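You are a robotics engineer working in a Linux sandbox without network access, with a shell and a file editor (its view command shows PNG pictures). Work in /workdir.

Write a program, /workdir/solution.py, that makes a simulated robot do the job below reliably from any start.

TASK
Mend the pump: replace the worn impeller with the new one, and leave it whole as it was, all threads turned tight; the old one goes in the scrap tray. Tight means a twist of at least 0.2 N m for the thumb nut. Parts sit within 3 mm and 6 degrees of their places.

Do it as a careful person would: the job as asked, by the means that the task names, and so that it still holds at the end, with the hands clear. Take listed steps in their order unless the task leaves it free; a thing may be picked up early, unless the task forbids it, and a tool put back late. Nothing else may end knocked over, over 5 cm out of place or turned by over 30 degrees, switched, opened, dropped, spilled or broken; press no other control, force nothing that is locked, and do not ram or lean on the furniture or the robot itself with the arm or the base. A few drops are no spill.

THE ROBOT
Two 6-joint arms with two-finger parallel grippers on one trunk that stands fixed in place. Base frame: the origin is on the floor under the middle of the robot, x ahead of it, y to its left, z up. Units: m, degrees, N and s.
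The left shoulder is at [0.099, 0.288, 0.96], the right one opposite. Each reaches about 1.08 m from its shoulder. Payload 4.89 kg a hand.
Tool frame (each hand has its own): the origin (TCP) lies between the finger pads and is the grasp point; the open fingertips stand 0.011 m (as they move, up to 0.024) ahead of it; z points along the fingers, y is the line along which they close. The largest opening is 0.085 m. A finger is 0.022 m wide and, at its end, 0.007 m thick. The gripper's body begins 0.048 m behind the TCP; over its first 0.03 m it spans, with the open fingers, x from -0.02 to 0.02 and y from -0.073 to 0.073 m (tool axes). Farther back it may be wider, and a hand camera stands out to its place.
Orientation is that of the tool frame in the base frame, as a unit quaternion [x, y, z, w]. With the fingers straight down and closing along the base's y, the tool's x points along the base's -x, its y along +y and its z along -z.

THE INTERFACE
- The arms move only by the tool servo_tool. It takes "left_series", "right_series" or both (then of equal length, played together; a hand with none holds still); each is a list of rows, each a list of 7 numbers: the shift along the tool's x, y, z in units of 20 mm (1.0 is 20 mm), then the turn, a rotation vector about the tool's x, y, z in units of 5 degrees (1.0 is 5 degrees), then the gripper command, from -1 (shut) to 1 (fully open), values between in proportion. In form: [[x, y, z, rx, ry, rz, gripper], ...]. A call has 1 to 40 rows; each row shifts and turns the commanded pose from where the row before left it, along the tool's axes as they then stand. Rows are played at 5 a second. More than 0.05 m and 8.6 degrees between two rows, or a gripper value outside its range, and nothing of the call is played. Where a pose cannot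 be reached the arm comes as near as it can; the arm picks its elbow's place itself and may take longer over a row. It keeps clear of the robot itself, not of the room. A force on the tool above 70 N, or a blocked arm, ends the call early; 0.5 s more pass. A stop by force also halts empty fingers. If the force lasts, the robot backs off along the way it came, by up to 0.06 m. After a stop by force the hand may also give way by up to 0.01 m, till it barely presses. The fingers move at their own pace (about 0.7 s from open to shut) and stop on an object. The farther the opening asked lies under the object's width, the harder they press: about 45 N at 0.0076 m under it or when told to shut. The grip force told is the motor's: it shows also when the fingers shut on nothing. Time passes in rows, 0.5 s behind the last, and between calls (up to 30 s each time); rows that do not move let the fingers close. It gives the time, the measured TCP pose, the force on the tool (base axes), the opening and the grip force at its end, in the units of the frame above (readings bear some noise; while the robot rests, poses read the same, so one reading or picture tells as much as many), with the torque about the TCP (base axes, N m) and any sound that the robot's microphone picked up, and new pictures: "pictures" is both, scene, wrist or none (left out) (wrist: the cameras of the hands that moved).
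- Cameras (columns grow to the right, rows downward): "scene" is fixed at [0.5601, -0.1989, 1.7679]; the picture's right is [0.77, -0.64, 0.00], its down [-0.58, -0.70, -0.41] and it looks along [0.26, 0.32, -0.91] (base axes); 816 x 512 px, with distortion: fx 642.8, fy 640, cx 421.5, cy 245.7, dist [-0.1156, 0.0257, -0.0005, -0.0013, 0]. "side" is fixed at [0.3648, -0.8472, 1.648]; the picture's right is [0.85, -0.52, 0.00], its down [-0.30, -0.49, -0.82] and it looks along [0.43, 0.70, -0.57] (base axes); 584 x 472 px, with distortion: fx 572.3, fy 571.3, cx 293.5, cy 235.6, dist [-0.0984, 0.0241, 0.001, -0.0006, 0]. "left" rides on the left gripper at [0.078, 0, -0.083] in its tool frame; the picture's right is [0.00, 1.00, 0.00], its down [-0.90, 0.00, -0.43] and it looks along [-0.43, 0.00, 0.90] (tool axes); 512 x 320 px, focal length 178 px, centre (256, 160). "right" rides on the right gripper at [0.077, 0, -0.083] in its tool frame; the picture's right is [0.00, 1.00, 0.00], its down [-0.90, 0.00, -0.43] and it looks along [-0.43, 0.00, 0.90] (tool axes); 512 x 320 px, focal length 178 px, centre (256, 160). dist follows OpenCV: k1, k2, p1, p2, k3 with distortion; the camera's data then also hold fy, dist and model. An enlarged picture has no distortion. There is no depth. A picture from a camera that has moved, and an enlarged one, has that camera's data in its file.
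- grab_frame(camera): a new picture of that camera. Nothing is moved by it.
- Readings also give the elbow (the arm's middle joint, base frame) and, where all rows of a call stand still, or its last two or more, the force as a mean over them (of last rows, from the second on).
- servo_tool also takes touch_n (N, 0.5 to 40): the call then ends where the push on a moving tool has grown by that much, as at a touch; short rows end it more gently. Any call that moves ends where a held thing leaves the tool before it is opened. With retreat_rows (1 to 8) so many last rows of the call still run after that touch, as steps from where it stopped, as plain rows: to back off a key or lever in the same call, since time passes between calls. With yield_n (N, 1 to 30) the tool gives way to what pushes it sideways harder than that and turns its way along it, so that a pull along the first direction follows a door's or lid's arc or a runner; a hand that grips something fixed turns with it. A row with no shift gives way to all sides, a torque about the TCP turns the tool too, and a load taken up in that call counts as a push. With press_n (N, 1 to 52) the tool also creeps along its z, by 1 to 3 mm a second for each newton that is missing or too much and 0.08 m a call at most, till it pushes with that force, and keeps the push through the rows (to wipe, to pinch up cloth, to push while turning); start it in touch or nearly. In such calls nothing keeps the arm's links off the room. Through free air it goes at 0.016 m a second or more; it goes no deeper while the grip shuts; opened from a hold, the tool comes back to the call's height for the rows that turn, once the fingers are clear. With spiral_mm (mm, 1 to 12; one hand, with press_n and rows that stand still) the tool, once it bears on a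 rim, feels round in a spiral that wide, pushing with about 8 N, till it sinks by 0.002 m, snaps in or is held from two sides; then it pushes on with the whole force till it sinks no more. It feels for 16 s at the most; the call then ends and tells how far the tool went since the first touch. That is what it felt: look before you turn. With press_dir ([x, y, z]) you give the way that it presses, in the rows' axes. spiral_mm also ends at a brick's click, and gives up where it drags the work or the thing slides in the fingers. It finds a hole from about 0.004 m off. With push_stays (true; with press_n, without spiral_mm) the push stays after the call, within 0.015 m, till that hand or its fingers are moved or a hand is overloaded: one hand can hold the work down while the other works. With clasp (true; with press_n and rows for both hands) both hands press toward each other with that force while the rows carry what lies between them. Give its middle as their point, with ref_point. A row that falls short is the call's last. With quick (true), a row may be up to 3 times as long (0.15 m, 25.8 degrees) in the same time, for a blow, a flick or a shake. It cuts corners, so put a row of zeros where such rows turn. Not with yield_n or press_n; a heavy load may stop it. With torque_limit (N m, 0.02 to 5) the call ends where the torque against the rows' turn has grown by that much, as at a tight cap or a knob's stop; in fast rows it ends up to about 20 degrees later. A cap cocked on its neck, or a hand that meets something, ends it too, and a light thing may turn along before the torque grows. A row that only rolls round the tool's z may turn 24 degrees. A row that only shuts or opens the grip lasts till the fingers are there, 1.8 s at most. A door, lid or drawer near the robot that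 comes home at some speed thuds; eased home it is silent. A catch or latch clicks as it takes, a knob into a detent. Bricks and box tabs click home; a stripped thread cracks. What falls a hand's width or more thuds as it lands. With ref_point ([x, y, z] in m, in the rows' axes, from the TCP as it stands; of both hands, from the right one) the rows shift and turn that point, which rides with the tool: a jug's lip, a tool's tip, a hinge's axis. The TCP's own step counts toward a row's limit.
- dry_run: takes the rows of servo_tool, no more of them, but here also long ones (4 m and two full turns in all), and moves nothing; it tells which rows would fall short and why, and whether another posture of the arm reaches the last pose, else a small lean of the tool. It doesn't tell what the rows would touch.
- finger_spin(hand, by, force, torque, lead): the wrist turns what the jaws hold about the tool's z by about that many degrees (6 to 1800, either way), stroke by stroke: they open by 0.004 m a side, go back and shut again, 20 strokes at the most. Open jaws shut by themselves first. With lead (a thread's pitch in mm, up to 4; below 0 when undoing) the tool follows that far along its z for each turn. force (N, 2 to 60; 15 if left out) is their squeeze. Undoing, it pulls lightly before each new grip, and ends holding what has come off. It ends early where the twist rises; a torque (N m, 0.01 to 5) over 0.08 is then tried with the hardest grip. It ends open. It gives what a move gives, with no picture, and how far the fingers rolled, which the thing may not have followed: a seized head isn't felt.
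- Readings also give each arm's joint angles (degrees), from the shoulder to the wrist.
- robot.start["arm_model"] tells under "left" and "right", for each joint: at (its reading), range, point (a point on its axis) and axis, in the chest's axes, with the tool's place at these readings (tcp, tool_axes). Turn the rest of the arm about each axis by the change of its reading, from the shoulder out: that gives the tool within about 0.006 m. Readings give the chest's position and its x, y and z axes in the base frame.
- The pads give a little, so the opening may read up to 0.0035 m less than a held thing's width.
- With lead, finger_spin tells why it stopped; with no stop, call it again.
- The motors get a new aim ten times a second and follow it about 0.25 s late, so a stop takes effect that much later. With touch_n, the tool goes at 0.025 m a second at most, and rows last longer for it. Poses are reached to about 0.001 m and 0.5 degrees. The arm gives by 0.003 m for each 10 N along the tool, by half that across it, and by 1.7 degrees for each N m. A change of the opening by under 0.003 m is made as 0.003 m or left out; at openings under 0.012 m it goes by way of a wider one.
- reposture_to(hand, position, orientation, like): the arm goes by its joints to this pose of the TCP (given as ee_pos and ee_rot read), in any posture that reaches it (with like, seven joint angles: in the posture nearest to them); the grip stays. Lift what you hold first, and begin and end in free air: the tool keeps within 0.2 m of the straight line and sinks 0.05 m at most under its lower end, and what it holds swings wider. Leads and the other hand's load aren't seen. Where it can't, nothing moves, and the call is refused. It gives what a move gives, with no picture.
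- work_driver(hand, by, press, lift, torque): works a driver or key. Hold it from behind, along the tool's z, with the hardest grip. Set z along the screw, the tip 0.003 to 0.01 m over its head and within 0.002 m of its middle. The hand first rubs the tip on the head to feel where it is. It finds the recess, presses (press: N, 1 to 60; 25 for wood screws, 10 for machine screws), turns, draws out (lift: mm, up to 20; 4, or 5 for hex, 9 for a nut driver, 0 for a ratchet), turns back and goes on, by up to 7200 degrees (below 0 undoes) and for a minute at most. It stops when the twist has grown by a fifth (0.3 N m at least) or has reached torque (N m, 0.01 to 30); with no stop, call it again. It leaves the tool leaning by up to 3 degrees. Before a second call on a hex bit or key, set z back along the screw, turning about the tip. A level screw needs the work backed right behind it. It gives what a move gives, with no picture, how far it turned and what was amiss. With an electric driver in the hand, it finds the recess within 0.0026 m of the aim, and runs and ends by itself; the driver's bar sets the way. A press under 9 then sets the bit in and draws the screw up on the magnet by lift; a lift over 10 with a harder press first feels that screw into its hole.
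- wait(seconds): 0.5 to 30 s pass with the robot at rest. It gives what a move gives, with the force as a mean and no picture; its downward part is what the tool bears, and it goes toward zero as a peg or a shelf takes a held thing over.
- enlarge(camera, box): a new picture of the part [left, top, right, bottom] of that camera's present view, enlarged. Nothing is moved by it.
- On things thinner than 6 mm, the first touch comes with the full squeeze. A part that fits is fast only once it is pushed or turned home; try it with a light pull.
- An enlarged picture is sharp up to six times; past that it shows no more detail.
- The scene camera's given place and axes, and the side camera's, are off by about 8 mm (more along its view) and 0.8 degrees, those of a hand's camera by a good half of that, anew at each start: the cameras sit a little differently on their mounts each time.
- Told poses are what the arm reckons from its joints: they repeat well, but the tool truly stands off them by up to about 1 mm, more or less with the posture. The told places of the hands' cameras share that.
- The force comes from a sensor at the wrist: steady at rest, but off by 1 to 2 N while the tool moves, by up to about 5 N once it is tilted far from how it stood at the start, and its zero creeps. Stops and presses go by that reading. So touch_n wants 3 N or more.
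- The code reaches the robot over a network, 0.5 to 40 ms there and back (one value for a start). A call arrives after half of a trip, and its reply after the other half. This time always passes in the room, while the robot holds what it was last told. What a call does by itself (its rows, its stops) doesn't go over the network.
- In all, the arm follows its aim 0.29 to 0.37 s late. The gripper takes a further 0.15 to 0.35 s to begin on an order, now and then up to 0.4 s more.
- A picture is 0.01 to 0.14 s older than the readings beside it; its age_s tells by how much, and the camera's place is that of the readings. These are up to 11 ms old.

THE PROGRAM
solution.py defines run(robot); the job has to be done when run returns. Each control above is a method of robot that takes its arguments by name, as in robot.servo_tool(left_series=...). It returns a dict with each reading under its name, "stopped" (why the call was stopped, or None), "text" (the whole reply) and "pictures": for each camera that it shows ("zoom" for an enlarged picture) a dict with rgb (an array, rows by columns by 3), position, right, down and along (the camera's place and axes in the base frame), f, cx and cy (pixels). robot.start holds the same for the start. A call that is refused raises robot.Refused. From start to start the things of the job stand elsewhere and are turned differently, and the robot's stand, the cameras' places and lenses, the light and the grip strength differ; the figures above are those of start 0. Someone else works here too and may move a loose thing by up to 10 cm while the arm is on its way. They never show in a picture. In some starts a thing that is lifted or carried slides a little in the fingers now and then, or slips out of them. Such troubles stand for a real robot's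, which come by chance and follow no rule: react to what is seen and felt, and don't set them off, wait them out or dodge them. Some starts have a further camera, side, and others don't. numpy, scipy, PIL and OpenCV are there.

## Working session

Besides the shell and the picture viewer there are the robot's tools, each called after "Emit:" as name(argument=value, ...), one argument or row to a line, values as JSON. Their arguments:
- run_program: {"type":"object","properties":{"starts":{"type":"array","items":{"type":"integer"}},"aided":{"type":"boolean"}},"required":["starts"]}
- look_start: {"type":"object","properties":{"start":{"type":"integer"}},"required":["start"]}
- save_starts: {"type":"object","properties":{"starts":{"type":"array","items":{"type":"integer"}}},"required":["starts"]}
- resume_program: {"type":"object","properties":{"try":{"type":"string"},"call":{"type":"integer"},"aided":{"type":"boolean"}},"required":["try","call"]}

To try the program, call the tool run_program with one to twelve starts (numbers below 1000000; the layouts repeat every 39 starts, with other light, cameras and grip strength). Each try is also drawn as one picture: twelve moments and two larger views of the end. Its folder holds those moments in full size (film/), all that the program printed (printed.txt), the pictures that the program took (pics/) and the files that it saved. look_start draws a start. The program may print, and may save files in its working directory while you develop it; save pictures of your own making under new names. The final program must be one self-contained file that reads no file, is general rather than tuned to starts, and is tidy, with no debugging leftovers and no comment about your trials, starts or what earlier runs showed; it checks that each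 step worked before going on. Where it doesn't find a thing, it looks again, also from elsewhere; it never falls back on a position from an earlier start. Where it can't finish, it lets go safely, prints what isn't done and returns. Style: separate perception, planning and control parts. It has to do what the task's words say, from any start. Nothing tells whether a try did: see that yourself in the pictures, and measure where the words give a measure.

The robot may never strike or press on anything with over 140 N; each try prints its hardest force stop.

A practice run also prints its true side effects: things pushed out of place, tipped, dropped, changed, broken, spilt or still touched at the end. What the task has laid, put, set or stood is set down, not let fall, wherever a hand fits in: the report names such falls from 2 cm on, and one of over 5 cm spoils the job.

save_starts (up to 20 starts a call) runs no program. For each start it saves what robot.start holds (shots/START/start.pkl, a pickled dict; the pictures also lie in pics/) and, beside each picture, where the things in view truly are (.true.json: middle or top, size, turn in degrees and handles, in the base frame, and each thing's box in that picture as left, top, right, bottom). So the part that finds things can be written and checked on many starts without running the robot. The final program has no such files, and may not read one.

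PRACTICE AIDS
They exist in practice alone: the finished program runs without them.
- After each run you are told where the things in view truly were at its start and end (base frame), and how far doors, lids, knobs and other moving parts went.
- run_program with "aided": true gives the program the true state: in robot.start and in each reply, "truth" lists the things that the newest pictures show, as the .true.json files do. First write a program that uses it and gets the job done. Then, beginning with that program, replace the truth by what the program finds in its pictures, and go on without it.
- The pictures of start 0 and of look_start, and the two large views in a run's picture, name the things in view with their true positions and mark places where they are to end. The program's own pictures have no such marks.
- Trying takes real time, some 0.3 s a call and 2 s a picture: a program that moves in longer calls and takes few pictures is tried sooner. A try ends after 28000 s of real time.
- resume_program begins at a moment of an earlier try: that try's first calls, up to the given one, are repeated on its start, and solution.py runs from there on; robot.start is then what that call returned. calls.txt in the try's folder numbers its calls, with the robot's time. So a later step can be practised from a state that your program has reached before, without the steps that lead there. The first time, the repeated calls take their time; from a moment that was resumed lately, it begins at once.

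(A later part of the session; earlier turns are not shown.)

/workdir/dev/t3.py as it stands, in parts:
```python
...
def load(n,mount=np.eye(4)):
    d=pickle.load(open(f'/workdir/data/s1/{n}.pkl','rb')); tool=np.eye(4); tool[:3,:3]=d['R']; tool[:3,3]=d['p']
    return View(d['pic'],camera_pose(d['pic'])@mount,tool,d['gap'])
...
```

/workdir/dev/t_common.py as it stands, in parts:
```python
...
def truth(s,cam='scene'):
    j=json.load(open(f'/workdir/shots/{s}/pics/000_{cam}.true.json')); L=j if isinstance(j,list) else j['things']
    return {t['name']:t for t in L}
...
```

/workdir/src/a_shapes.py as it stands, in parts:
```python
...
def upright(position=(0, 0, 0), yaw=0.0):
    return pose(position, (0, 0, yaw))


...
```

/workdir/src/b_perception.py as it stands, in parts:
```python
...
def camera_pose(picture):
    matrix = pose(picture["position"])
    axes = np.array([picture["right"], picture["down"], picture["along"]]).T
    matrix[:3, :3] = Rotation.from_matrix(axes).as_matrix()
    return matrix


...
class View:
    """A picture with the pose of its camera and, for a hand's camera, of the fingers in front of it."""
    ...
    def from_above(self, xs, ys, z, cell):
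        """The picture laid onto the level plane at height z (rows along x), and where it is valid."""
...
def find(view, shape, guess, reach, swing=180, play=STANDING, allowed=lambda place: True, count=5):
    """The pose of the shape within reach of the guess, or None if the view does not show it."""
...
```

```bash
        """Bring the open fingers round a nut on its stud; tells whether it is on its stud."""
        def plan():
            return self.arm, inv(nut.place) @ self.arm.reach.twisted(apply(nut.place @ grip_pose(NUT, 0), (0, 0, 0)), 0)

        if nut.over_seat():
            _, grip = self.shop.approach(nut, plan)
        if nut.over_seat():
            self.arm.set_fingers(NUT.width + 9 * MM)
            self.shop.reach_down(self.arm, nut, grip)
        return nut.over_seat()

    def take_off(self, part):
        shop, arm = self.shop, self.arm
        if part.shape is NUT and self.reach_for_nut(part):
            height = part.place[2, 3] - part.seat[2, 3]
            for _ in range(12):
                arm.regrip_nut(part, height, -MAX_TWIST)
                part.place = raised(part.seat, height) @ inv(arm.tool)
                free = arm.undo_stroke()
                part.place = raised(part.seat, 0)
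                height = min(height + PITCH * STROKE / 360, THREAD_LENGTH)
                if free:
                    break
            else:
                raise Setback(f"the {part.name} does not come off")
            part.place = arm.tool @ inv(grip_pose(NUT, 0))
            shop.lift(arm, part)
        else:
            arm = shop.take(part, shop.arms, TILTS)
        shop.put_aside(arm, {arm, self.arm})

    def in_tray(self):
        inside = apply(inv(self.tray.place), self.worn.place[:3, 3])
        return (abs(inside[:2]) < TRAY_INSIDE - 0.02).all() and abs(inside[2] - TRAY_FLOOR) < 5 * MM

    def scrap(self):
        shop, worn, tray = self.shop, self.worn, self.tray

        def goals():
            return any_yaw(tray.place[:3, 3] + [0, 0, TRAY_FLOOR])

        if self.new.seat is None:
            shop.approach(worn, lambda: plan_grasp([self.arm], worn, (0,), np.zeros((0, 4))))
            if not worn.over_seat():
                raise Setback("the worn impeller is not to be seen on its shaft")
            self.new.seat = worn.seat = upright(worn.seat[:3, 3], yaw_of(worn.place))
        arm = shop.take(worn, shop.arms, TILTS, goals())

        def plan():
            goal, cost = plan_release(arm.reach, worn.shape, arm.hold, goals(), shop.bench.strangers)
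            if cost == np.inf:
                raise Setback("the tray has moved out of this hand's reach")
            return arm, inv(tray.place) @ raised(goal, 0.02) @ inv(arm.hold)

        shop.approach(tray, plan)
        shop.set_down(arm, shop.bring_over(arm, goals(), 0.045))
        arm.move(arm.reach.drawn_in(raised(arm.tool, HOVER - 0.03)))
        if not (shop.sight(arm, worn) and self.in_tray()):
            raise Setback("the worn impeller is not seen in the tray")

    def insert(self, part, entry, rest=0.0):
        """Lower a part into its seat, from this height over it down to the height where it comes to rest."""
        shop, arm = self.shop, self.arm
        shop.take(part, [arm], (0,), seat_poses(part))
        goal = shop.bring_over(arm, seat_poses(part), entry + 0.012)
        for _ in range(3):
            if lean_of(arm.hold) > 8:
                raise Setback(f"the {part.name} has swung in the fingers")
            arm.settle(raised(goal, entry + 4 * MM) @ inv(arm.hold))
            arm.feel(raised(goal, rest - 4 * MM) @ inv(arm.hold))
            if part.place[2, 3] > goal[2, 3] + rest + 2.5 * MM:
                arm.wriggle()
            if part.place[2, 3] < goal[2, 3] + rest + 2.5 * MM:
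                arm.release(9 * MM if part.shape is NUT else SPARE_OPENING)
                part.place = raised(goal, rest)
                return
            arm.move(raised(arm.tool, goal[2, 3] + entry + 0.012 - part.place[2, 3]), 0.01)
            shop.check_hold(arm)
        raise Setback(f"the {part.name} does not go into its place")

    def check_seated(self, part):
        shop, arm = self.shop, self.arm
        shop.back_off(arm)
        shop.travel(arm, shop.viewpoint(arm, part.seat, grip_pose(part.shape, 0)[2, 3] + HOVER))
        place, share = fit(arm.camera.view(part.shape, part.place, 0.01), part.shape, part.place, LOOSE, 3 * MM)
        if share < GOOD_FIT:
            raise Setback(f"the {part.name} is not seen in its place")
        expected, part.place = part.place, place
        if norm(place[:3, 3] - expected[:3, 3]) > 2.7 * MM or norm(turn_of(inv(expected) @ place)) > 5:
            raise Setback(f"the {part.name} does not sit right")
        part.place = expected

    def fit_part(self, part):
        self.insert(part, {NEW_IMPELLER: 21 * MM, PLATE: 11 * MM, COVER: 20 * MM}[part.shape])
        self.check_seated(part)

    def screw_on(self, nut):
        arm = self.arm
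        if not self.reach_for_nut(nut):
            self.insert(nut, (STUD_TOP - NUT_Z) * MM, THREAD_LENGTH)
        height = nut.place[2, 3] - nut.seat[2, 3]
        for _ in range(10):
            arm.regrip_nut(nut, height, MAX_TWIST)
            snug = arm.tighten_stroke()
            height = max(height - PITCH * STROKE / 360, 0)
            if snug:
                break
        else:
            raise Setback(f"the {nut.name} does not get snug")
        arm.set_fingers(NUT.width + 9 * MM)
        nut.place = nut.seat
        self.check_seated(nut)

    def tighten(self, nut):
        arm = self.arm
        if not self.reach_for_nut(nut):
            raise Setback(f"the {nut.name} is not on its stud")
        for _ in range(4):
            arm.regrip_nut(nut, 0, 90)
            twist = arm.tighten(170)
            if twist > 0.9 * TIGHT:
                break
        else:
            raise Setback(f"the {nut.name} does not get tight")
        arm.set_fingers(NUT.width + 9 * MM)
        print(f"The {nut.name} bears {twist:.2f} N m.")
        self.check_seated(nut)


def run(robot):
    repair = Repair(robot)
    try:
        repair.run()
        print("The pump is mended.")
    except (Unfinished, Setback, robot.Refused) as reason:
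        print(f"The job is not finished: {reason}.")
E
sed -i 's/^from itertools import product$/from functools import partial\nfrom itertools import product/' src/a_shapes.py
cat > dev/t4.py <<'E'
exec(open('/workdir/dev/t_common.py').read())
class A: pass
T=[]
for s in range(20):
    st=pickle.load(open(f'/workdir/shots/{s}/start.pkl','rb')); P=st['pictures']; v=View(P['scene'],camera_pose(P['scene'])); tr=truth(s)
    c=tr['pump cover']['centre']; true=upright((c[0]+.006,c[1],.725))
    p=find(v,WHOLE_PUMP,upright((0.85,0,0.73)),0.5,play=UNSURE_HEIGHT); v.frame=true@inv(p)@v.frame
    pump=Thing('p',WHOLE_PUMP,true); th=[pump]
    for shape,name in((NEW_IMPELLER,'new impeller'),(TRAY,'scrap tray')):
        q=find(v,shape,true,0.7,play=STANDING+[0,0,.004,0,0,0],count=10); th.append(Thing(name,shape,q))
    err=[show(t.place)[:3]-np.r_[tr[t.name].get('centre',tr[t.name].get('top'))[:2],.725]*1000 for t in th[1:]]
    b=Bench(v,true,th)
    arms=[]
    for side in('left','right'):
        a=A(); a.side=side; a.reach=Reach(st,side); arms.append(a)
    im=v.from_above(b.xs,b.ys,.725,b.CELL)[0][:,:,::-1].astype('u1').copy(); im[b.room==0]//=3; im=cv2.resize(im,None,fx=2,fy=2)
    px=lambda x,y:(int((y-b.ys[0])/b.CELL*2),int((x-b.xs[0])/b.CELL*2))
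    for r in b.strangers: cv2.circle(im,px(*r[:2]),1,(255,0,255),-1)
    t=time.time()
    for shape,rs in((NUT,arms[:1]),(NUT,arms[:1]),(COVER,arms[:1]),(PLATE,arms[:1]),(WORN_IMPELLER,arms)):
        sp=free_spot(b,shape,posts(th),[a.reach for a in rs],true); th.append(Thing('x',shape,upright(sp))); cv2.circle(im,px(*sp[:2]),int(shape.radius/b.CELL*2),(0,255,0),1)
    pump.shape=PUMP_BODY; new=th[1]; new.seat=raised(true,.052)
    ob=np.vstack([posts([t for t in th[:-1] if t is not new]),b.strangers])
    def d(g): return None if g is None else (g[0].side,round(lean_of(g[1])),round(g[0].reach.twist(X.place@g[1])),round(clearance(apply(X.place@g[1],hand_points(.034)),ob)*1000))
    X=new; g=d(plan_grasp(arms[:1],new,(0,),ob,seat_poses(new),4)) or ('relay',d(plan_grasp(arms,new,TILTS,ob)))
    X=Thing('w',WORN_IMPELLER,new.seat); goals=any_yaw(th[2].place[:3,3]); g2=d(plan_grasp(arms,X,(0,),ob[:0],goals,4))
    X=th[-1]; g2=g2 or ('relay',d(plan_grasp(arms,X,TILTS,ob,goals,4)))
    a=arms[0].reach; sl=min(a.slack(true@pose((0,y,.076))@grip_pose(NUT,0)) for y in(-.06,.06))
    print(s,err,'new',g,'worn',g2,'nut slack',round(sl*1000),round(time.time()-t,1),'twist',round(a.twist(np.r_[np.c_[Rotation.from_quat(st['left_ee_rot']).as_matrix(),st['left_ee_pos']],[[0,0,0,1]]]),1),st['left_joint angles'][6],round(arms[1].reach.twist(np.r_[np.c_[Rotation.from_quat(st['right_ee_rot']).as_matrix(),st['right_ee_pos']],[[0,0,0,1]]]),1),st['right_joint angles'][6])
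    T.append(np.ascontiguousarray(im[70:350,110:610][::-1,::-1]))
sheet(T,4)
E
python3 dev/t4.py
```

```text
0 [array([-0.97, -0.07, -0.03]), array([-0.65, -1.86,  1.29])] new ('left', 0, 24, 49) worn ('relay', ('right', 0, -11, 53)) nut slack 81 0.2 twist -16.3 -16.3 -14.9 14.8
1 [array([ 0.1 , -0.7 , -0.07]), array([-0.95,  0.85, -0.56])] new ('left', 0, 4, 58) worn ('relay', ('right', 0, -24, 43)) nut slack 38 0.4 twist -1.5 -1.6 6.8 -6.8
2 [array([ 0.29, -1.87,  0.45]), array([-3.26, -0.37, -0.78])] new ('relay', ('right', 0, 6, 57)) worn ('relay', ('right', 0, 80, 22)) nut slack 81 0.6 twist 0.5 0.5 -8.9 8.9
3 [array([ 0.84, -0.75, -0.28]), array([-1.23, -1.79,  3.69])] new ('left', 0, 17, 63) worn ('relay', ('right', 0, -27, 40)) nut slack 114 0.6 twist -11.5 -11.5 -12.0 11.9
4 [array([207.96, 556.  ,  -0.14]), array([-80.24, 453.87,   0.92])] new ('relay', ('left', 10, -14, 36)) worn ('left', 0, 12, 2) nut slack 15 0.1 twist -1.7 -1.7 -11.6 11.6
5 [array([ 0.14,  0.56, -0.15]), array([-5.45,  3.18, -0.81])] new ('left', 0, -78, 16) worn ('relay', ('right', 0, -27, 45)) nut slack 60 0.4 twist -6.4 -6.4 -15.6 15.7
6 [array([-0.14, -0.58,  0.62]), array([ 0.01, -0.06, -0.21])] new ('left', 0, 11, 35) worn ('relay', ('right', 0, -19, 54)) nut slack 60 0.2 twist -3.1 -3.1 -12.7 12.6
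7 [array([-0.95, -1.17,  0.24]), array([-0.3 , -2.22,  0.79])] new ('left', 0, 29, 63) worn ('relay', ('right', 0, -26, 49)) nut slack 81 0.6 twist -7.5 -7.5 -6.8 6.8
8 [array([-0.17, -0.09,  0.22]), array([ 0.  , -1.22,  1.04])] new ('left', 0, -19, 14) worn ('relay', ('right', 0, -14, 54)) nut slack 51 0.6 twist -8.4 -8.4 -10.3 10.3
9 [array([-0.39, -0.52,  0.5 ]), array([-0.15, -0.27,  0.34])] new ('relay', ('left', 10, -37, 37)) worn ('relay', ('right', 0, -14, 48)) nut slack 65 0.6 twist -15.6 -15.6 -15.9 15.8
10 [array([ 0.06, -0.95,  0.66]), array([-3.88,  0.06, -0.46])] new ('relay', ('left', 10, 121, 15)) worn ('relay', ('right', 0, -18, 57)) nut slack 15 0.5 twist 3.9 3.8 -12.9 13.0
11 [array([-0.23, -0.47, -0.24]), array([ 0.29,  0.73, -0.24])] new ('left', 0, -7, 60) worn ('relay', ('right', 0, -22, 52)) nut slack 15 0.6 twist -3.1 -3.1 -9.8 9.8
12 [array([-0.04, -0.1 ,  0.44]), array([-0.39, -3.8 , -0.9 ])] new ('relay', ('right', 10, -6, 14)) worn ('relay', ('right', 0, -25, 52)) nut slack 38 0.6 twist 11.1 11.1 7.9 -7.9
13 [array([-0.6 , -0.75,  0.34]), array([-0.75, -0.68,  0.74])] new ('left', 0, -64, 15) worn ('relay', ('right', 10, -20, 22)) nut slack 81 0.5 twist 6.2 6.2 -7.9 7.9
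14 [array([-0.33, -1.1 ,  0.36]), array([-0.68,  8.86,  0.49])] new ('left', 0, 16, 25) worn ('relay', ('right', 0, -34, 52)) nut slack 80 0.7 twist -3.3 -3.3 -16.0 16.0
15 [array([ 16.49, 547.42,   1.12]), array([-42.36, 880.43,   0.42])] new ('left', 0, 6, 59) worn ('left', 0, 13, 2) nut slack 60 0.1 twist 7.8 7.7 -11.6 11.5
16 [array([-33.49, 308.19,   0.05]), array([-39.23, 879.88,   0.5 ])] new ('left', 0, -41, 28) worn ('left', 0, 9, 2) nut slack 81 0.1 twist -9.9 -10.0 -14.3 14.3
17 [array([-0.77, -1.91, -0.43]), array([ 0.02, -1.45,  0.08])] new ('left', 0, -120, 6) worn ('relay', ('right', 0, -117, 21)) nut slack 81 0.6 twist -0.4 -0.5 -10.4 10.4
18 [array([-0.79, -2.09,  0.85]), array([-0.27, -7.94,  1.24])] new ('left', 0, 1, 55) worn ('relay', ('right', 0, -25, 49)) nut slack 81 0.7 twist -0.0 0.0 -14.3 14.3
19 [array([-0.32, -1.62,  0.86]), array([-1.47, -3.16,  0.67])] new ('relay', ('left', 18, 5, 47)) worn ('left', 0, 2, 2) nut slack 65 0.1 twist -5.7 -5.7 -17.4 17.3
```

View /workdir/dev/m.png

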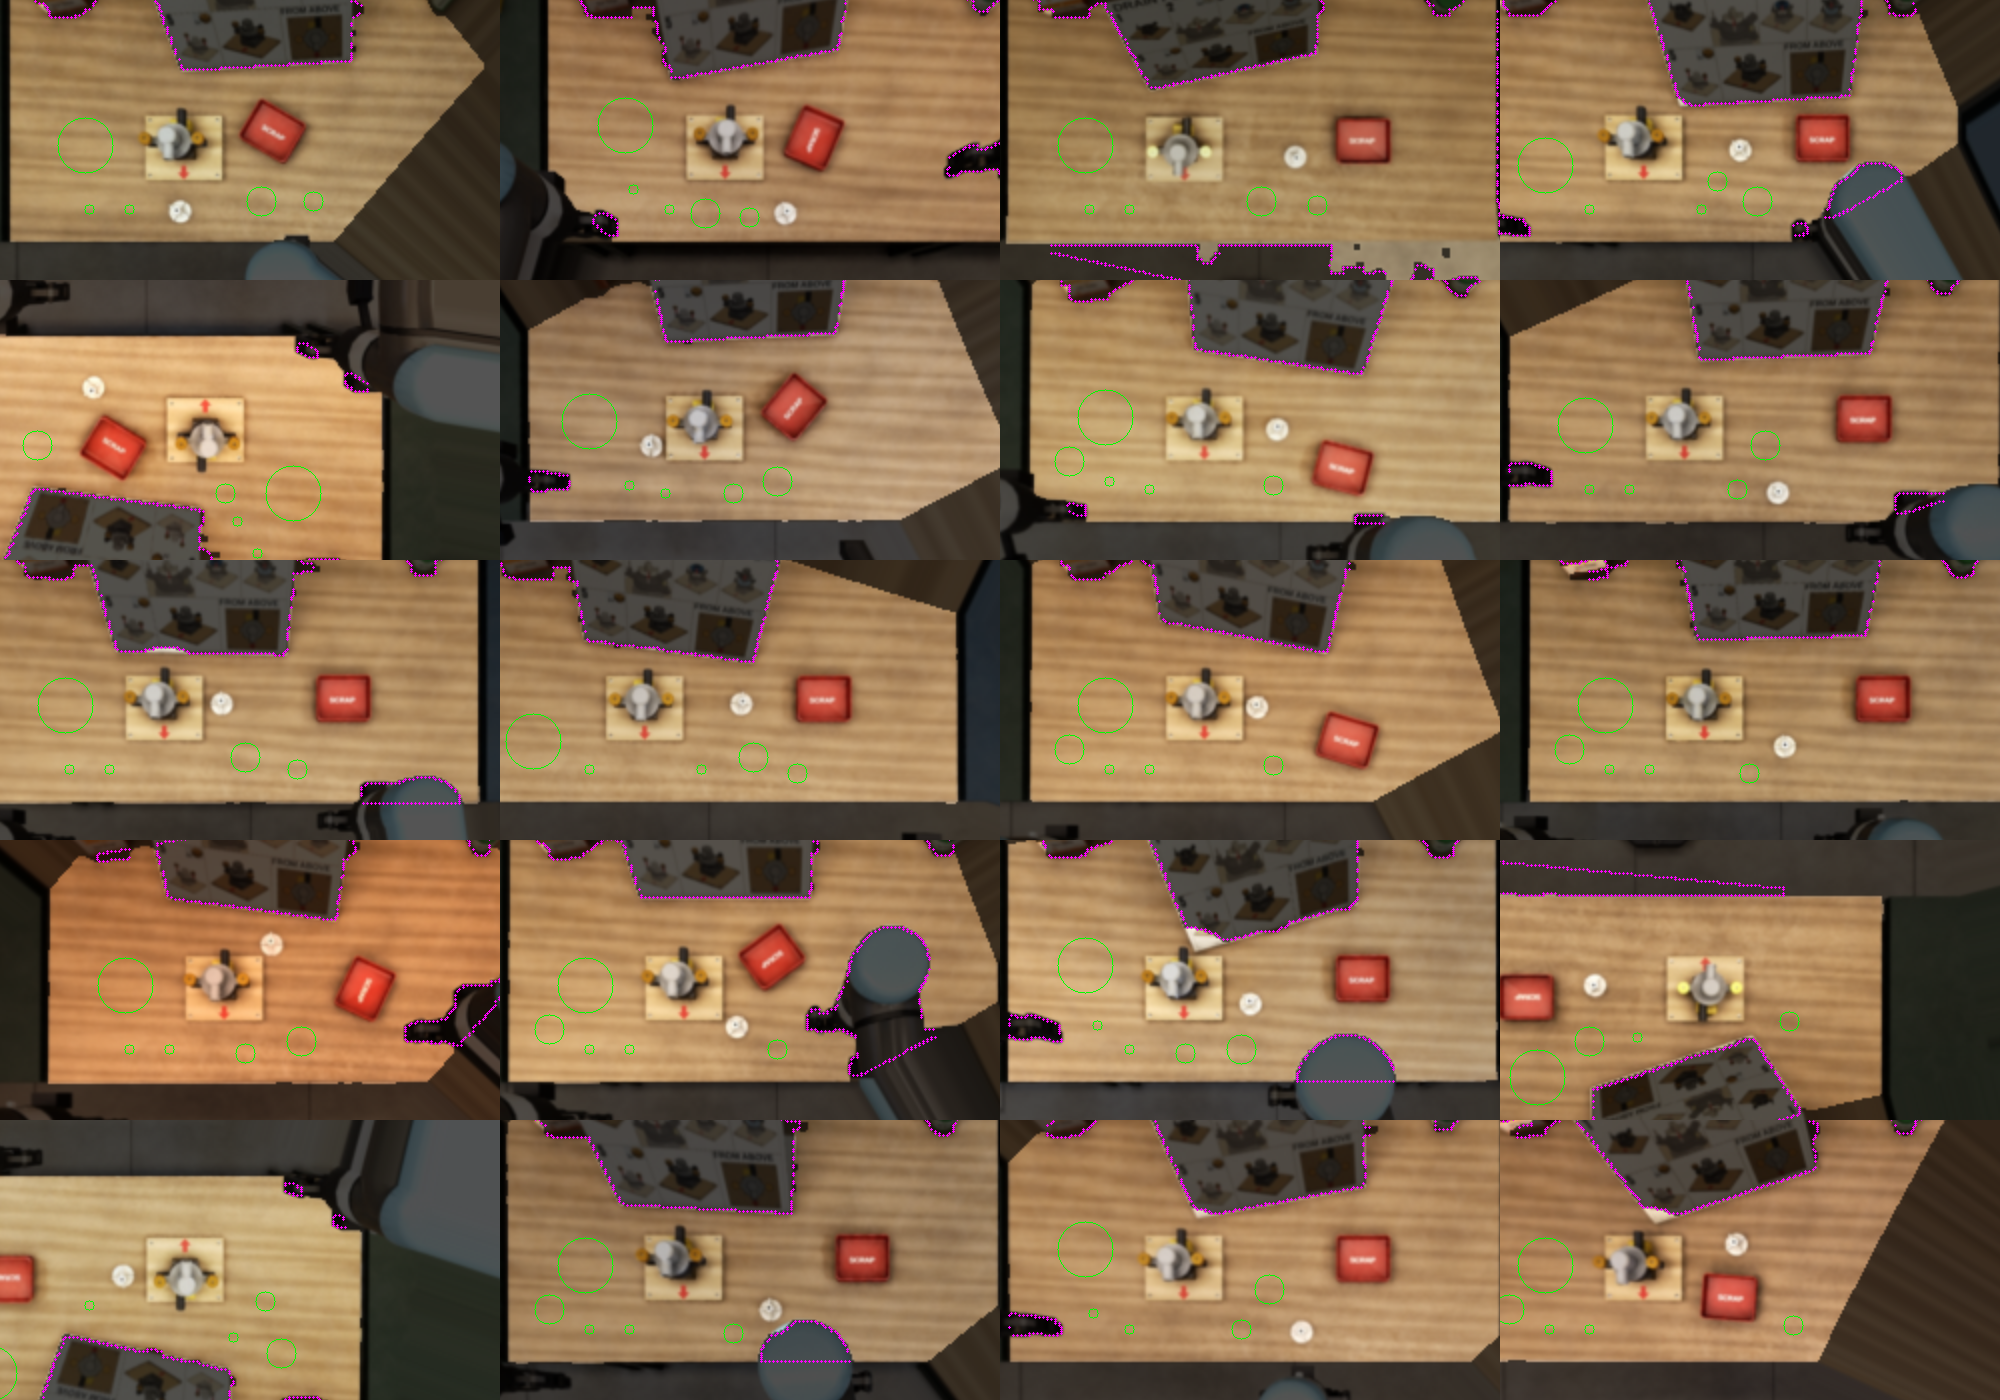

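```bash
cd /workdir; df -h . | tail -1; cat > dev/t5.py <<'E'
exec(open('/workdir/dev/t_common.py').read())
for s in range(20):
    st=pickle.load(open(f'/workdir/shots/{s}/start.pkl','rb')); P=st['pictures']; v=View(P['scene'],camera_pose(P['scene'])); tr=truth(s)
    c=tr['pump cover']['centre']; true=upright((c[0]+.006,c[1],.725))
    p=find(v,WHOLE_PUMP,true,0.05,10,play=UNSURE_HEIGHT); v.frame=true@inv(p)@v.frame
    def col(x0,x1,y0,y1):
        im,ok=v.from_above(true[0,3]+np.arange(x0,x1,.005),np.arange(y0,y1,.005),.725,.005); r,g,b=np.log(im+8).transpose(2,0,1); return np.dstack([r-g,b-g,g])[ok]
    w=col(-.17,.08,true[1,3]+.14,true[1,3]+.33); m=np.median(w,0); f=col(-.3,-.23,-.1,.4)
    print(s,m,'wood 1/99%',np.percentile(w-m,1,0),np.percentile(w-m,99,0),'floor',np.percentile(f-m,5,0),np.median(f-m,0))
E
python3 dev/t5.py
```

```text
/dev/vda        252G  1.6G   80G   2% /
0 [ 0.18 -0.36  5.05] wood 1/99% [-0.03 -0.04 -0.18] [0.04 0.04 0.09] floor [-0.37  0.21 -0.15] [-0.12  0.24 -0.03]
1 [ 0.22 -0.32  4.99] wood 1/99% [-0.05 -0.05 -0.6 ] [0.05 0.12 0.12] floor [-0.09 -0.06 -2.16] [-0.04  0.14 -0.98]
2 [ 0.2  -0.38  4.96] wood 1/99% [-0.04 -0.05 -0.18] [0.04 0.05 0.13] floor [-0.11  0.15 -0.06] [-0.1   0.17  0.01]
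3 [ 0.21 -0.37  5.03] wood 1/99% [-0.03 -0.04 -0.16] [0.04 0.04 0.09] floor [-0.17  0.23 -0.42] [-0.15  0.27  0.01]
4 [ 0.23 -0.38  5.21] wood 1/99% [-0.04 -0.06 -0.16] [0.05 0.06 0.11] floor [-0.22  0.17 -0.9 ] [-0.13  0.29 -0.11]
5 [ 0.2  -0.27  4.98] wood 1/99% [-0.15 -0.04 -0.16] [0.03 0.22 0.39] floor [-0.18  0.25  0.09] [-0.16  0.27  0.2 ]
6 [ 0.17 -0.34  5.15] wood 1/99% [-0.03 -0.05 -0.15] [0.04 0.04 0.08] floor [-0.14  0.23 -0.08] [-0.13  0.27  0.05]
7 [ 0.22 -0.35  4.99] wood 1/99% [-0.03 -0.04 -0.12] [0.03 0.03 0.11] floor [-0.13  0.18 -0.28] [-0.11  0.22 -0.11]
8 [ 0.2  -0.35  5.09] wood 1/99% [-0.04 -0.05 -0.17] [0.05 0.05 0.12] floor [-0.11  0.16 -0.41] [-0.1   0.22 -0.04]
9 [ 0.21 -0.34  5.02] wood 1/99% [-0.04 -0.05 -0.17] [0.04 0.05 0.13] floor [-0.13  0.21  0.  ] [-0.11  0.23  0.09]
10 [ 0.23 -0.37  5.08] wood 1/99% [-0.04 -0.05 -0.17] [0.04 0.05 0.12] floor [-0.13  0.22 -0.2 ] [-0.12  0.25  0.03]
11 [ 0.21 -0.36  5.01] wood 1/99% [-0.03 -0.04 -0.19] [0.04 0.04 0.12] floor [-0.18  0.26 -0.08] [-0.16  0.31  0.04]
12 [ 0.38 -0.46  4.99] wood 1/99% [-0.04 -0.05 -0.19] [0.05 0.05 0.13] floor [-0.11  0.15 -0.2 ] [-0.07  0.19 -0.12]
13 [ 0.23 -0.37  5.12] wood 1/99% [-0.04 -0.05 -0.16] [0.04 0.04 0.11] floor [-0.13  0.21 -0.48] [-0.12  0.25 -0.05]
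14 [ 0.19 -0.31  5.16] wood 1/99% [-0.05 -0.05 -1.34] [0.03 0.15 0.09] floor [-0.18  0.21 -0.82] [-0.15  0.3   0.04]
15 [ 0.24 -0.37  5.03] wood 1/99% [-0.04 -0.04 -0.18] [0.04 0.04 0.11] floor [-0.14  0.2  -0.03] [-0.12  0.22  0.06]
16 [ 0.14 -0.33  5.2 ] wood 1/99% [-0.03 -0.07 -0.13] [0.05 0.06 0.07] floor [-0.13  0.21 -0.39] [-0.1   0.26 -0.02]
17 [ 0.21 -0.33  4.94] wood 1/99% [-0.03 -0.04 -0.17] [0.03 0.04 0.1 ] floor [-0.3   0.19 -0.84] [-0.16  0.28  0.06]
18 [ 0.23 -0.34  5.02] wood 1/99% [-0.03 -0.04 -1.13] [0.03 0.04 0.11] floor [-0.13  0.19 -0.1 ] [-0.11  0.21 -0.02]
19 [ 0.27 -0.35  4.97] wood 1/99% [-0.03 -0.04 -0.17] [0.04 0.04 0.12] floor [-0.14  0.22 -0.13] [-0.13  0.24 -0.02]
```

```bash
cd /workdir; ls; ls src dev runs; wc -l src/*; cat src/a_shapes.py
```

```text
data
dev
pics
runs
shots
solution.py
src
start0
dev:
G.pkl
G2.pkl
G3.pkl
G4.pkl
col.py
e1.py
e2.py
e3.py
e4.py
e5.py
e6.py
e7.py
explib.py
g1.py
g2.py
g3.py
g4.py
geo.py
m.png
m1.png
m2.png
mont.py
montage.py
t1.py
t2.py
t3.py
t4.py
t5.py
t_common.py

runs:
002_start0
003_start0
004_start0
005_start0
006_start1
007_start1
008_start1
009_start1

src:
a_shapes.py
b_perception.py
c_planning.py
d_control.py
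e_job.py
  196 src/a_shapes.py
  355 src/b_perception.py
  189 src/c_planning.py
  128 src/d_control.py
  450 src/e_job.py
 1318 total
"""Mend the pump: swap the worn impeller for the new one and screw the pump together again.

The parts of this file: poses, the shapes of the things, perception, planning, control, the job.
Lengths are in metres and angles in degrees; only the shapes are written down in millimetres.
"""
from dataclasses import dataclass
from functools import partial
from itertools import product

import cv2
import numpy as np
from numpy.linalg import inv, norm
from scipy.spatial.transform import Rotation

MM = 0.001


class Setback(Exception):
    """A step went wrong in a way that another attempt may mend."""


class Unfinished(Exception):
    """The job cannot be finished."""


# ======================================================================================
# Poses (4 x 4 matrices)
# ======================================================================================

def pose(position=(0, 0, 0), turn=(0, 0, 0)):
    """The pose with this position and rotation vector."""
    matrix = np.eye(4)
    matrix[:3, :3] = Rotation.from_rotvec(np.radians(turn)).as_matrix()
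    matrix[:3, 3] = position
    return matrix


def upright(position=(0, 0, 0), yaw=0.0):
    return pose(position, (0, 0, yaw))


def raised(matrix, height):
    return pose((0, 0, height)) @ matrix


def nudged(matrix, change):
    """The pose shifted by change[:3] and turned about its own origin by change[3:], in outer axes."""
    result = pose(turn=change[3:]) @ matrix
    result[:3, 3] = matrix[:3, 3] + change[:3]
    return result


def apply(matrix, points):
    return np.asarray(points) @ matrix[:3, :3].T + matrix[:3, 3]


def turn_of(matrix):
    return np.degrees(Rotation.from_matrix(matrix[:3, :3]).as_rotvec())


def yaw_of(matrix):
    """The turn about the vertical, judged by the y axis, which a tilted hand keeps level."""
    return np.degrees(np.arctan2(-matrix[0, 1], matrix[1, 1]))


def lean_of(matrix):
    """The angle between the z axis and the vertical line."""
    return np.degrees(np.arccos(min(abs(matrix[2, 2]), 1.0)))


def apart(first, second):
    """The level distance between two poses."""
    return norm(first[:2, 3] - second[:2, 3])


def wrapped(angle, period=360.0):
    return (angle + period / 2) % period - period / 2


# ======================================================================================
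# Shapes (origin in the middle of the foot, z up)
# ======================================================================================

def arc(z, radius, centre=(0, 0), span=(0, 360)):
    """Points on a level arc, as rows of x, y, z and heading."""
    count = max(int(np.ptp(span) / 22), int(radius * np.radians(np.ptp(span)) / 2.5))
    angles = span[0] + (np.arange(count) + 0.5) / count * np.ptp(span)
    return np.c_[centre[0] + radius * np.cos(np.radians(angles)),
                 centre[1] + radius * np.sin(np.radians(angles)), np.full(count, z), angles + 90]


def lines(z, *corners, spacing=2.5):
    """Points on level lines from corner to corner, as rows of x, y, z and heading."""
    rows = []
    for start, end in zip(np.array(corners[:-1], float), np.array(corners[1:], float)):
        count = max(3, int(norm(end - start) / spacing))
        heading = np.degrees(np.arctan2(end[1] - start[1], end[0] - start[0]))
        rows += [[*(start + (i + 0.5) / count * (end - start)), z, heading] for i in range(count)]
    return np.array(rows)


def rectangle(z, half_x, half_y, corner=0.0, spacing=2.5):
    """Points on the straight sides of a level rectangle whose corners may be rounded."""
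    x, y = half_x - corner, half_y - corner
    return around(2, lines(z, (half_x, -y), (half_x, y), spacing=spacing),
                  lines(z, (-x, half_y), (x, half_y), spacing=spacing))


def around(count, *edges):
    """These edges repeated evenly round the z axis."""
    edges = np.vstack(edges)
    return np.vstack([np.c_[apply(upright(yaw=yaw), edges[:, :3]), edges[:, 3] + yaw]
                      for yaw in np.arange(count) * 360 / count])


class Shape:
    """What is known of a kind of thing: its sharp edges, its bulk and how it is held.

    solids: upright cylinders (x, y, radius, bottom, top) that stand for its bulk.
    period: the turn after which it looks the same; 0 for a round thing.
    face, redness: points on its upper side and the range of log(red / green) there.
    width, tip_height: where the fingers take it, how thick it is and how high their tips are.
    """

    def __init__(self, edges, solids, period, face=None, redness=None, width=0, tip_height=0):
        edges = np.vstack(edges)
        self.points = edges[:, :3] * MM
        self.headings = edges[:, 3]
        self.tangents = np.c_[np.cos(np.radians(self.headings)), np.sin(np.radians(self.headings)),
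                              np.zeros(len(edges))]
        self.solids = np.array(solids, float) * MM
        self.radius = norm(self.points[:, :2], axis=1).max()
        self.height = self.solids[:, 4].max()
        self.period = period
        self.face = None if face is None else face[:, :3] * MM
        self.redness = redness
        self.width = width * MM
        self.tip_height = tip_height * MM


def lifted(edges, x=0, y=0, z=0):
    return [edge + [x, y, z, 0] for edge in edges]


def stacked(solids, x=0, y=0, z=0):
    return [np.add(solid, [x, y, 0, z, z]) for solid in solids]


# Where the parts sit in the pump, whose spout points along its -x.
STUD_Y, STUD_TOP = 60, 90.5
IMPELLER_Z, PLATE_Z, COVER_Z, NUT_Z = 51.8, 62, 71, 76

NUT_EDGES = [arc(17.5, 13.05), arc(17.5, 3.2), arc(6.7, 13.4)]
NUT_SOLIDS = [(0, 0, 13.2, 6.7, 17.5), (0, 0, 7, 0, 6.7)]
COVER_EDGES = [arc(49.8, 17.05), arc(45.9, 21.05), arc(4.5, 40.05),
               around(2, arc(4.9, 10.35, (0, STUD_Y), (-30, 210)),
                      lines(4.9, (8.1, 41), (8.1, 52)), lines(4.9, (-8.1, 41), (-8.1, 52)))]
SPOUT_EDGES = [lines(34.2, (-25, y), (-43, y), spacing=1.5) for y in (-11.8, 11.8)] + [
    lines(z, (x, -4), (x, 4), spacing=1.5) for x, z in ((-44.8, 47.5), (-47.5, 47.5), (-52, 45.7))]
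COVER_SOLIDS = [(0, 0, 40, 0, 4.5), (0, 0, 21, 4.5, 45.9), (0, 0, 17, 45.9, 49.8),
                (-26, 0, 11.8, 23, 45), (-34, 0, 11.8, 23, 45), (-41, 0, 11.8, 23, 45),
                (0, STUD_Y, 10.3, 0, 4.5), (0, -STUD_Y, 10.3, 0, 4.5)]
IMPELLER_EDGES = [arc(0, 27), arc(2.7, 27), arc(28, 8.85), rectangle(28, 3.3, 3.3, spacing=1.5),
                  around(4, lines(14, (8.2, 10.2), (18.1, 20.1)), lines(14, (10.2, 8.2), (20.1, 18.1)))]
IMPELLER_SOLIDS = [(0, 0, 27, 0, 2.7), (0, 0, 8.85, 2.7, 28)]
BODY_EDGES = [rectangle(8, 80, 95, spacing=6),
              around(2, arc(10.7, 3.95, (68, 83)), arc(10.7, 3.95, (68, -83))),
              lines(8, (-50, 5.9), (-61.5, 5.9), (-61.5, 15), (-78.5, 0),
                    (-61.5, -15), (-61.5, -5.9), (-50, -5.9))]
BODY_SOLIDS = ([(0, 0, 40, 8, 67), (52, 0, 14, 8, 67), (70, 0, 12, 45, 67)]
               + [(0, y, radius, 8, top) for y in (-STUD_Y, STUD_Y) for radius, top in ((3, STUD_TOP), (10, 70))]
               + [(x, y, 36, 0, 8) for x in (-54, 0, 54) for y in (-68, -23, 23, 68)])

NUT = Shape(NUT_EDGES, NUT_SOLIDS, 0, width=26.4, tip_height=5)
COVER = Shape(COVER_EDGES + SPOUT_EDGES + [around(2, arc(4.9, 3.4, (0, STUD_Y)))], COVER_SOLIDS, 360,
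              width=42, tip_height=28)
PLATE = Shape([arc(5, 39), arc(8, 39), arc(24.2, 15.2), arc(24.2, 11.85)],
              [(0, 0, 33, 0, 5), (0, 0, 39, 5, 8), (0, 0, 15.2, 8, 24.2)], 0, width=30.2, tip_height=11)
NEW_IMPELLER = Shape(IMPELLER_EDGES, IMPELLER_SOLIDS, 90, arc(28, 6.8), (-1, 0.32), width=18.2, tip_height=17)
WORN_IMPELLER = Shape(IMPELLER_EDGES, IMPELLER_SOLIDS, 90, arc(28, 6.8), (0.2, 3), width=18.2, tip_height=17)
TRAY_FLOOR, TRAY_INSIDE = 4 * MM, np.array([58, 48]) * MM
TRAY = Shape([rectangle(25, 64.7, 54.7, 10, 4), rectangle(25, 62, 52, 10, 4), rectangle(5, 61, 51, 10, 6)],
             [(x, y, 2.4, 0, 25) for x, y, _, _ in rectangle(0, 63.5, 53.5, spacing=4)], 180,
             rectangle(4, 45, 35, spacing=10), (0.55, 3))
PUMP_BODY = Shape(BODY_EDGES, BODY_SOLIDS, 360)
WHOLE_PUMP = Shape(BODY_EDGES + lifted(COVER_EDGES, z=COVER_Z)
                   + lifted(NUT_EDGES[:2], y=STUD_Y, z=NUT_Z) + lifted(NUT_EDGES[:2], y=-STUD_Y, z=NUT_Z),
                   BODY_SOLIDS + stacked(COVER_SOLIDS, z=COVER_Z)
                   + stacked(NUT_SOLIDS, y=STUD_Y, z=NUT_Z) + stacked(NUT_SOLIDS, y=-STUD_Y, z=NUT_Z), 360)


def finger_tip(gap):
    """How far the finger tips stand ahead of the TCP; the fingers swing on links as they shut."""
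    return min(np.sqrt(57.15 ** 2 - (gap / MM / 2 - 4.9) ** 2) - 32, 24.3) * MM
```

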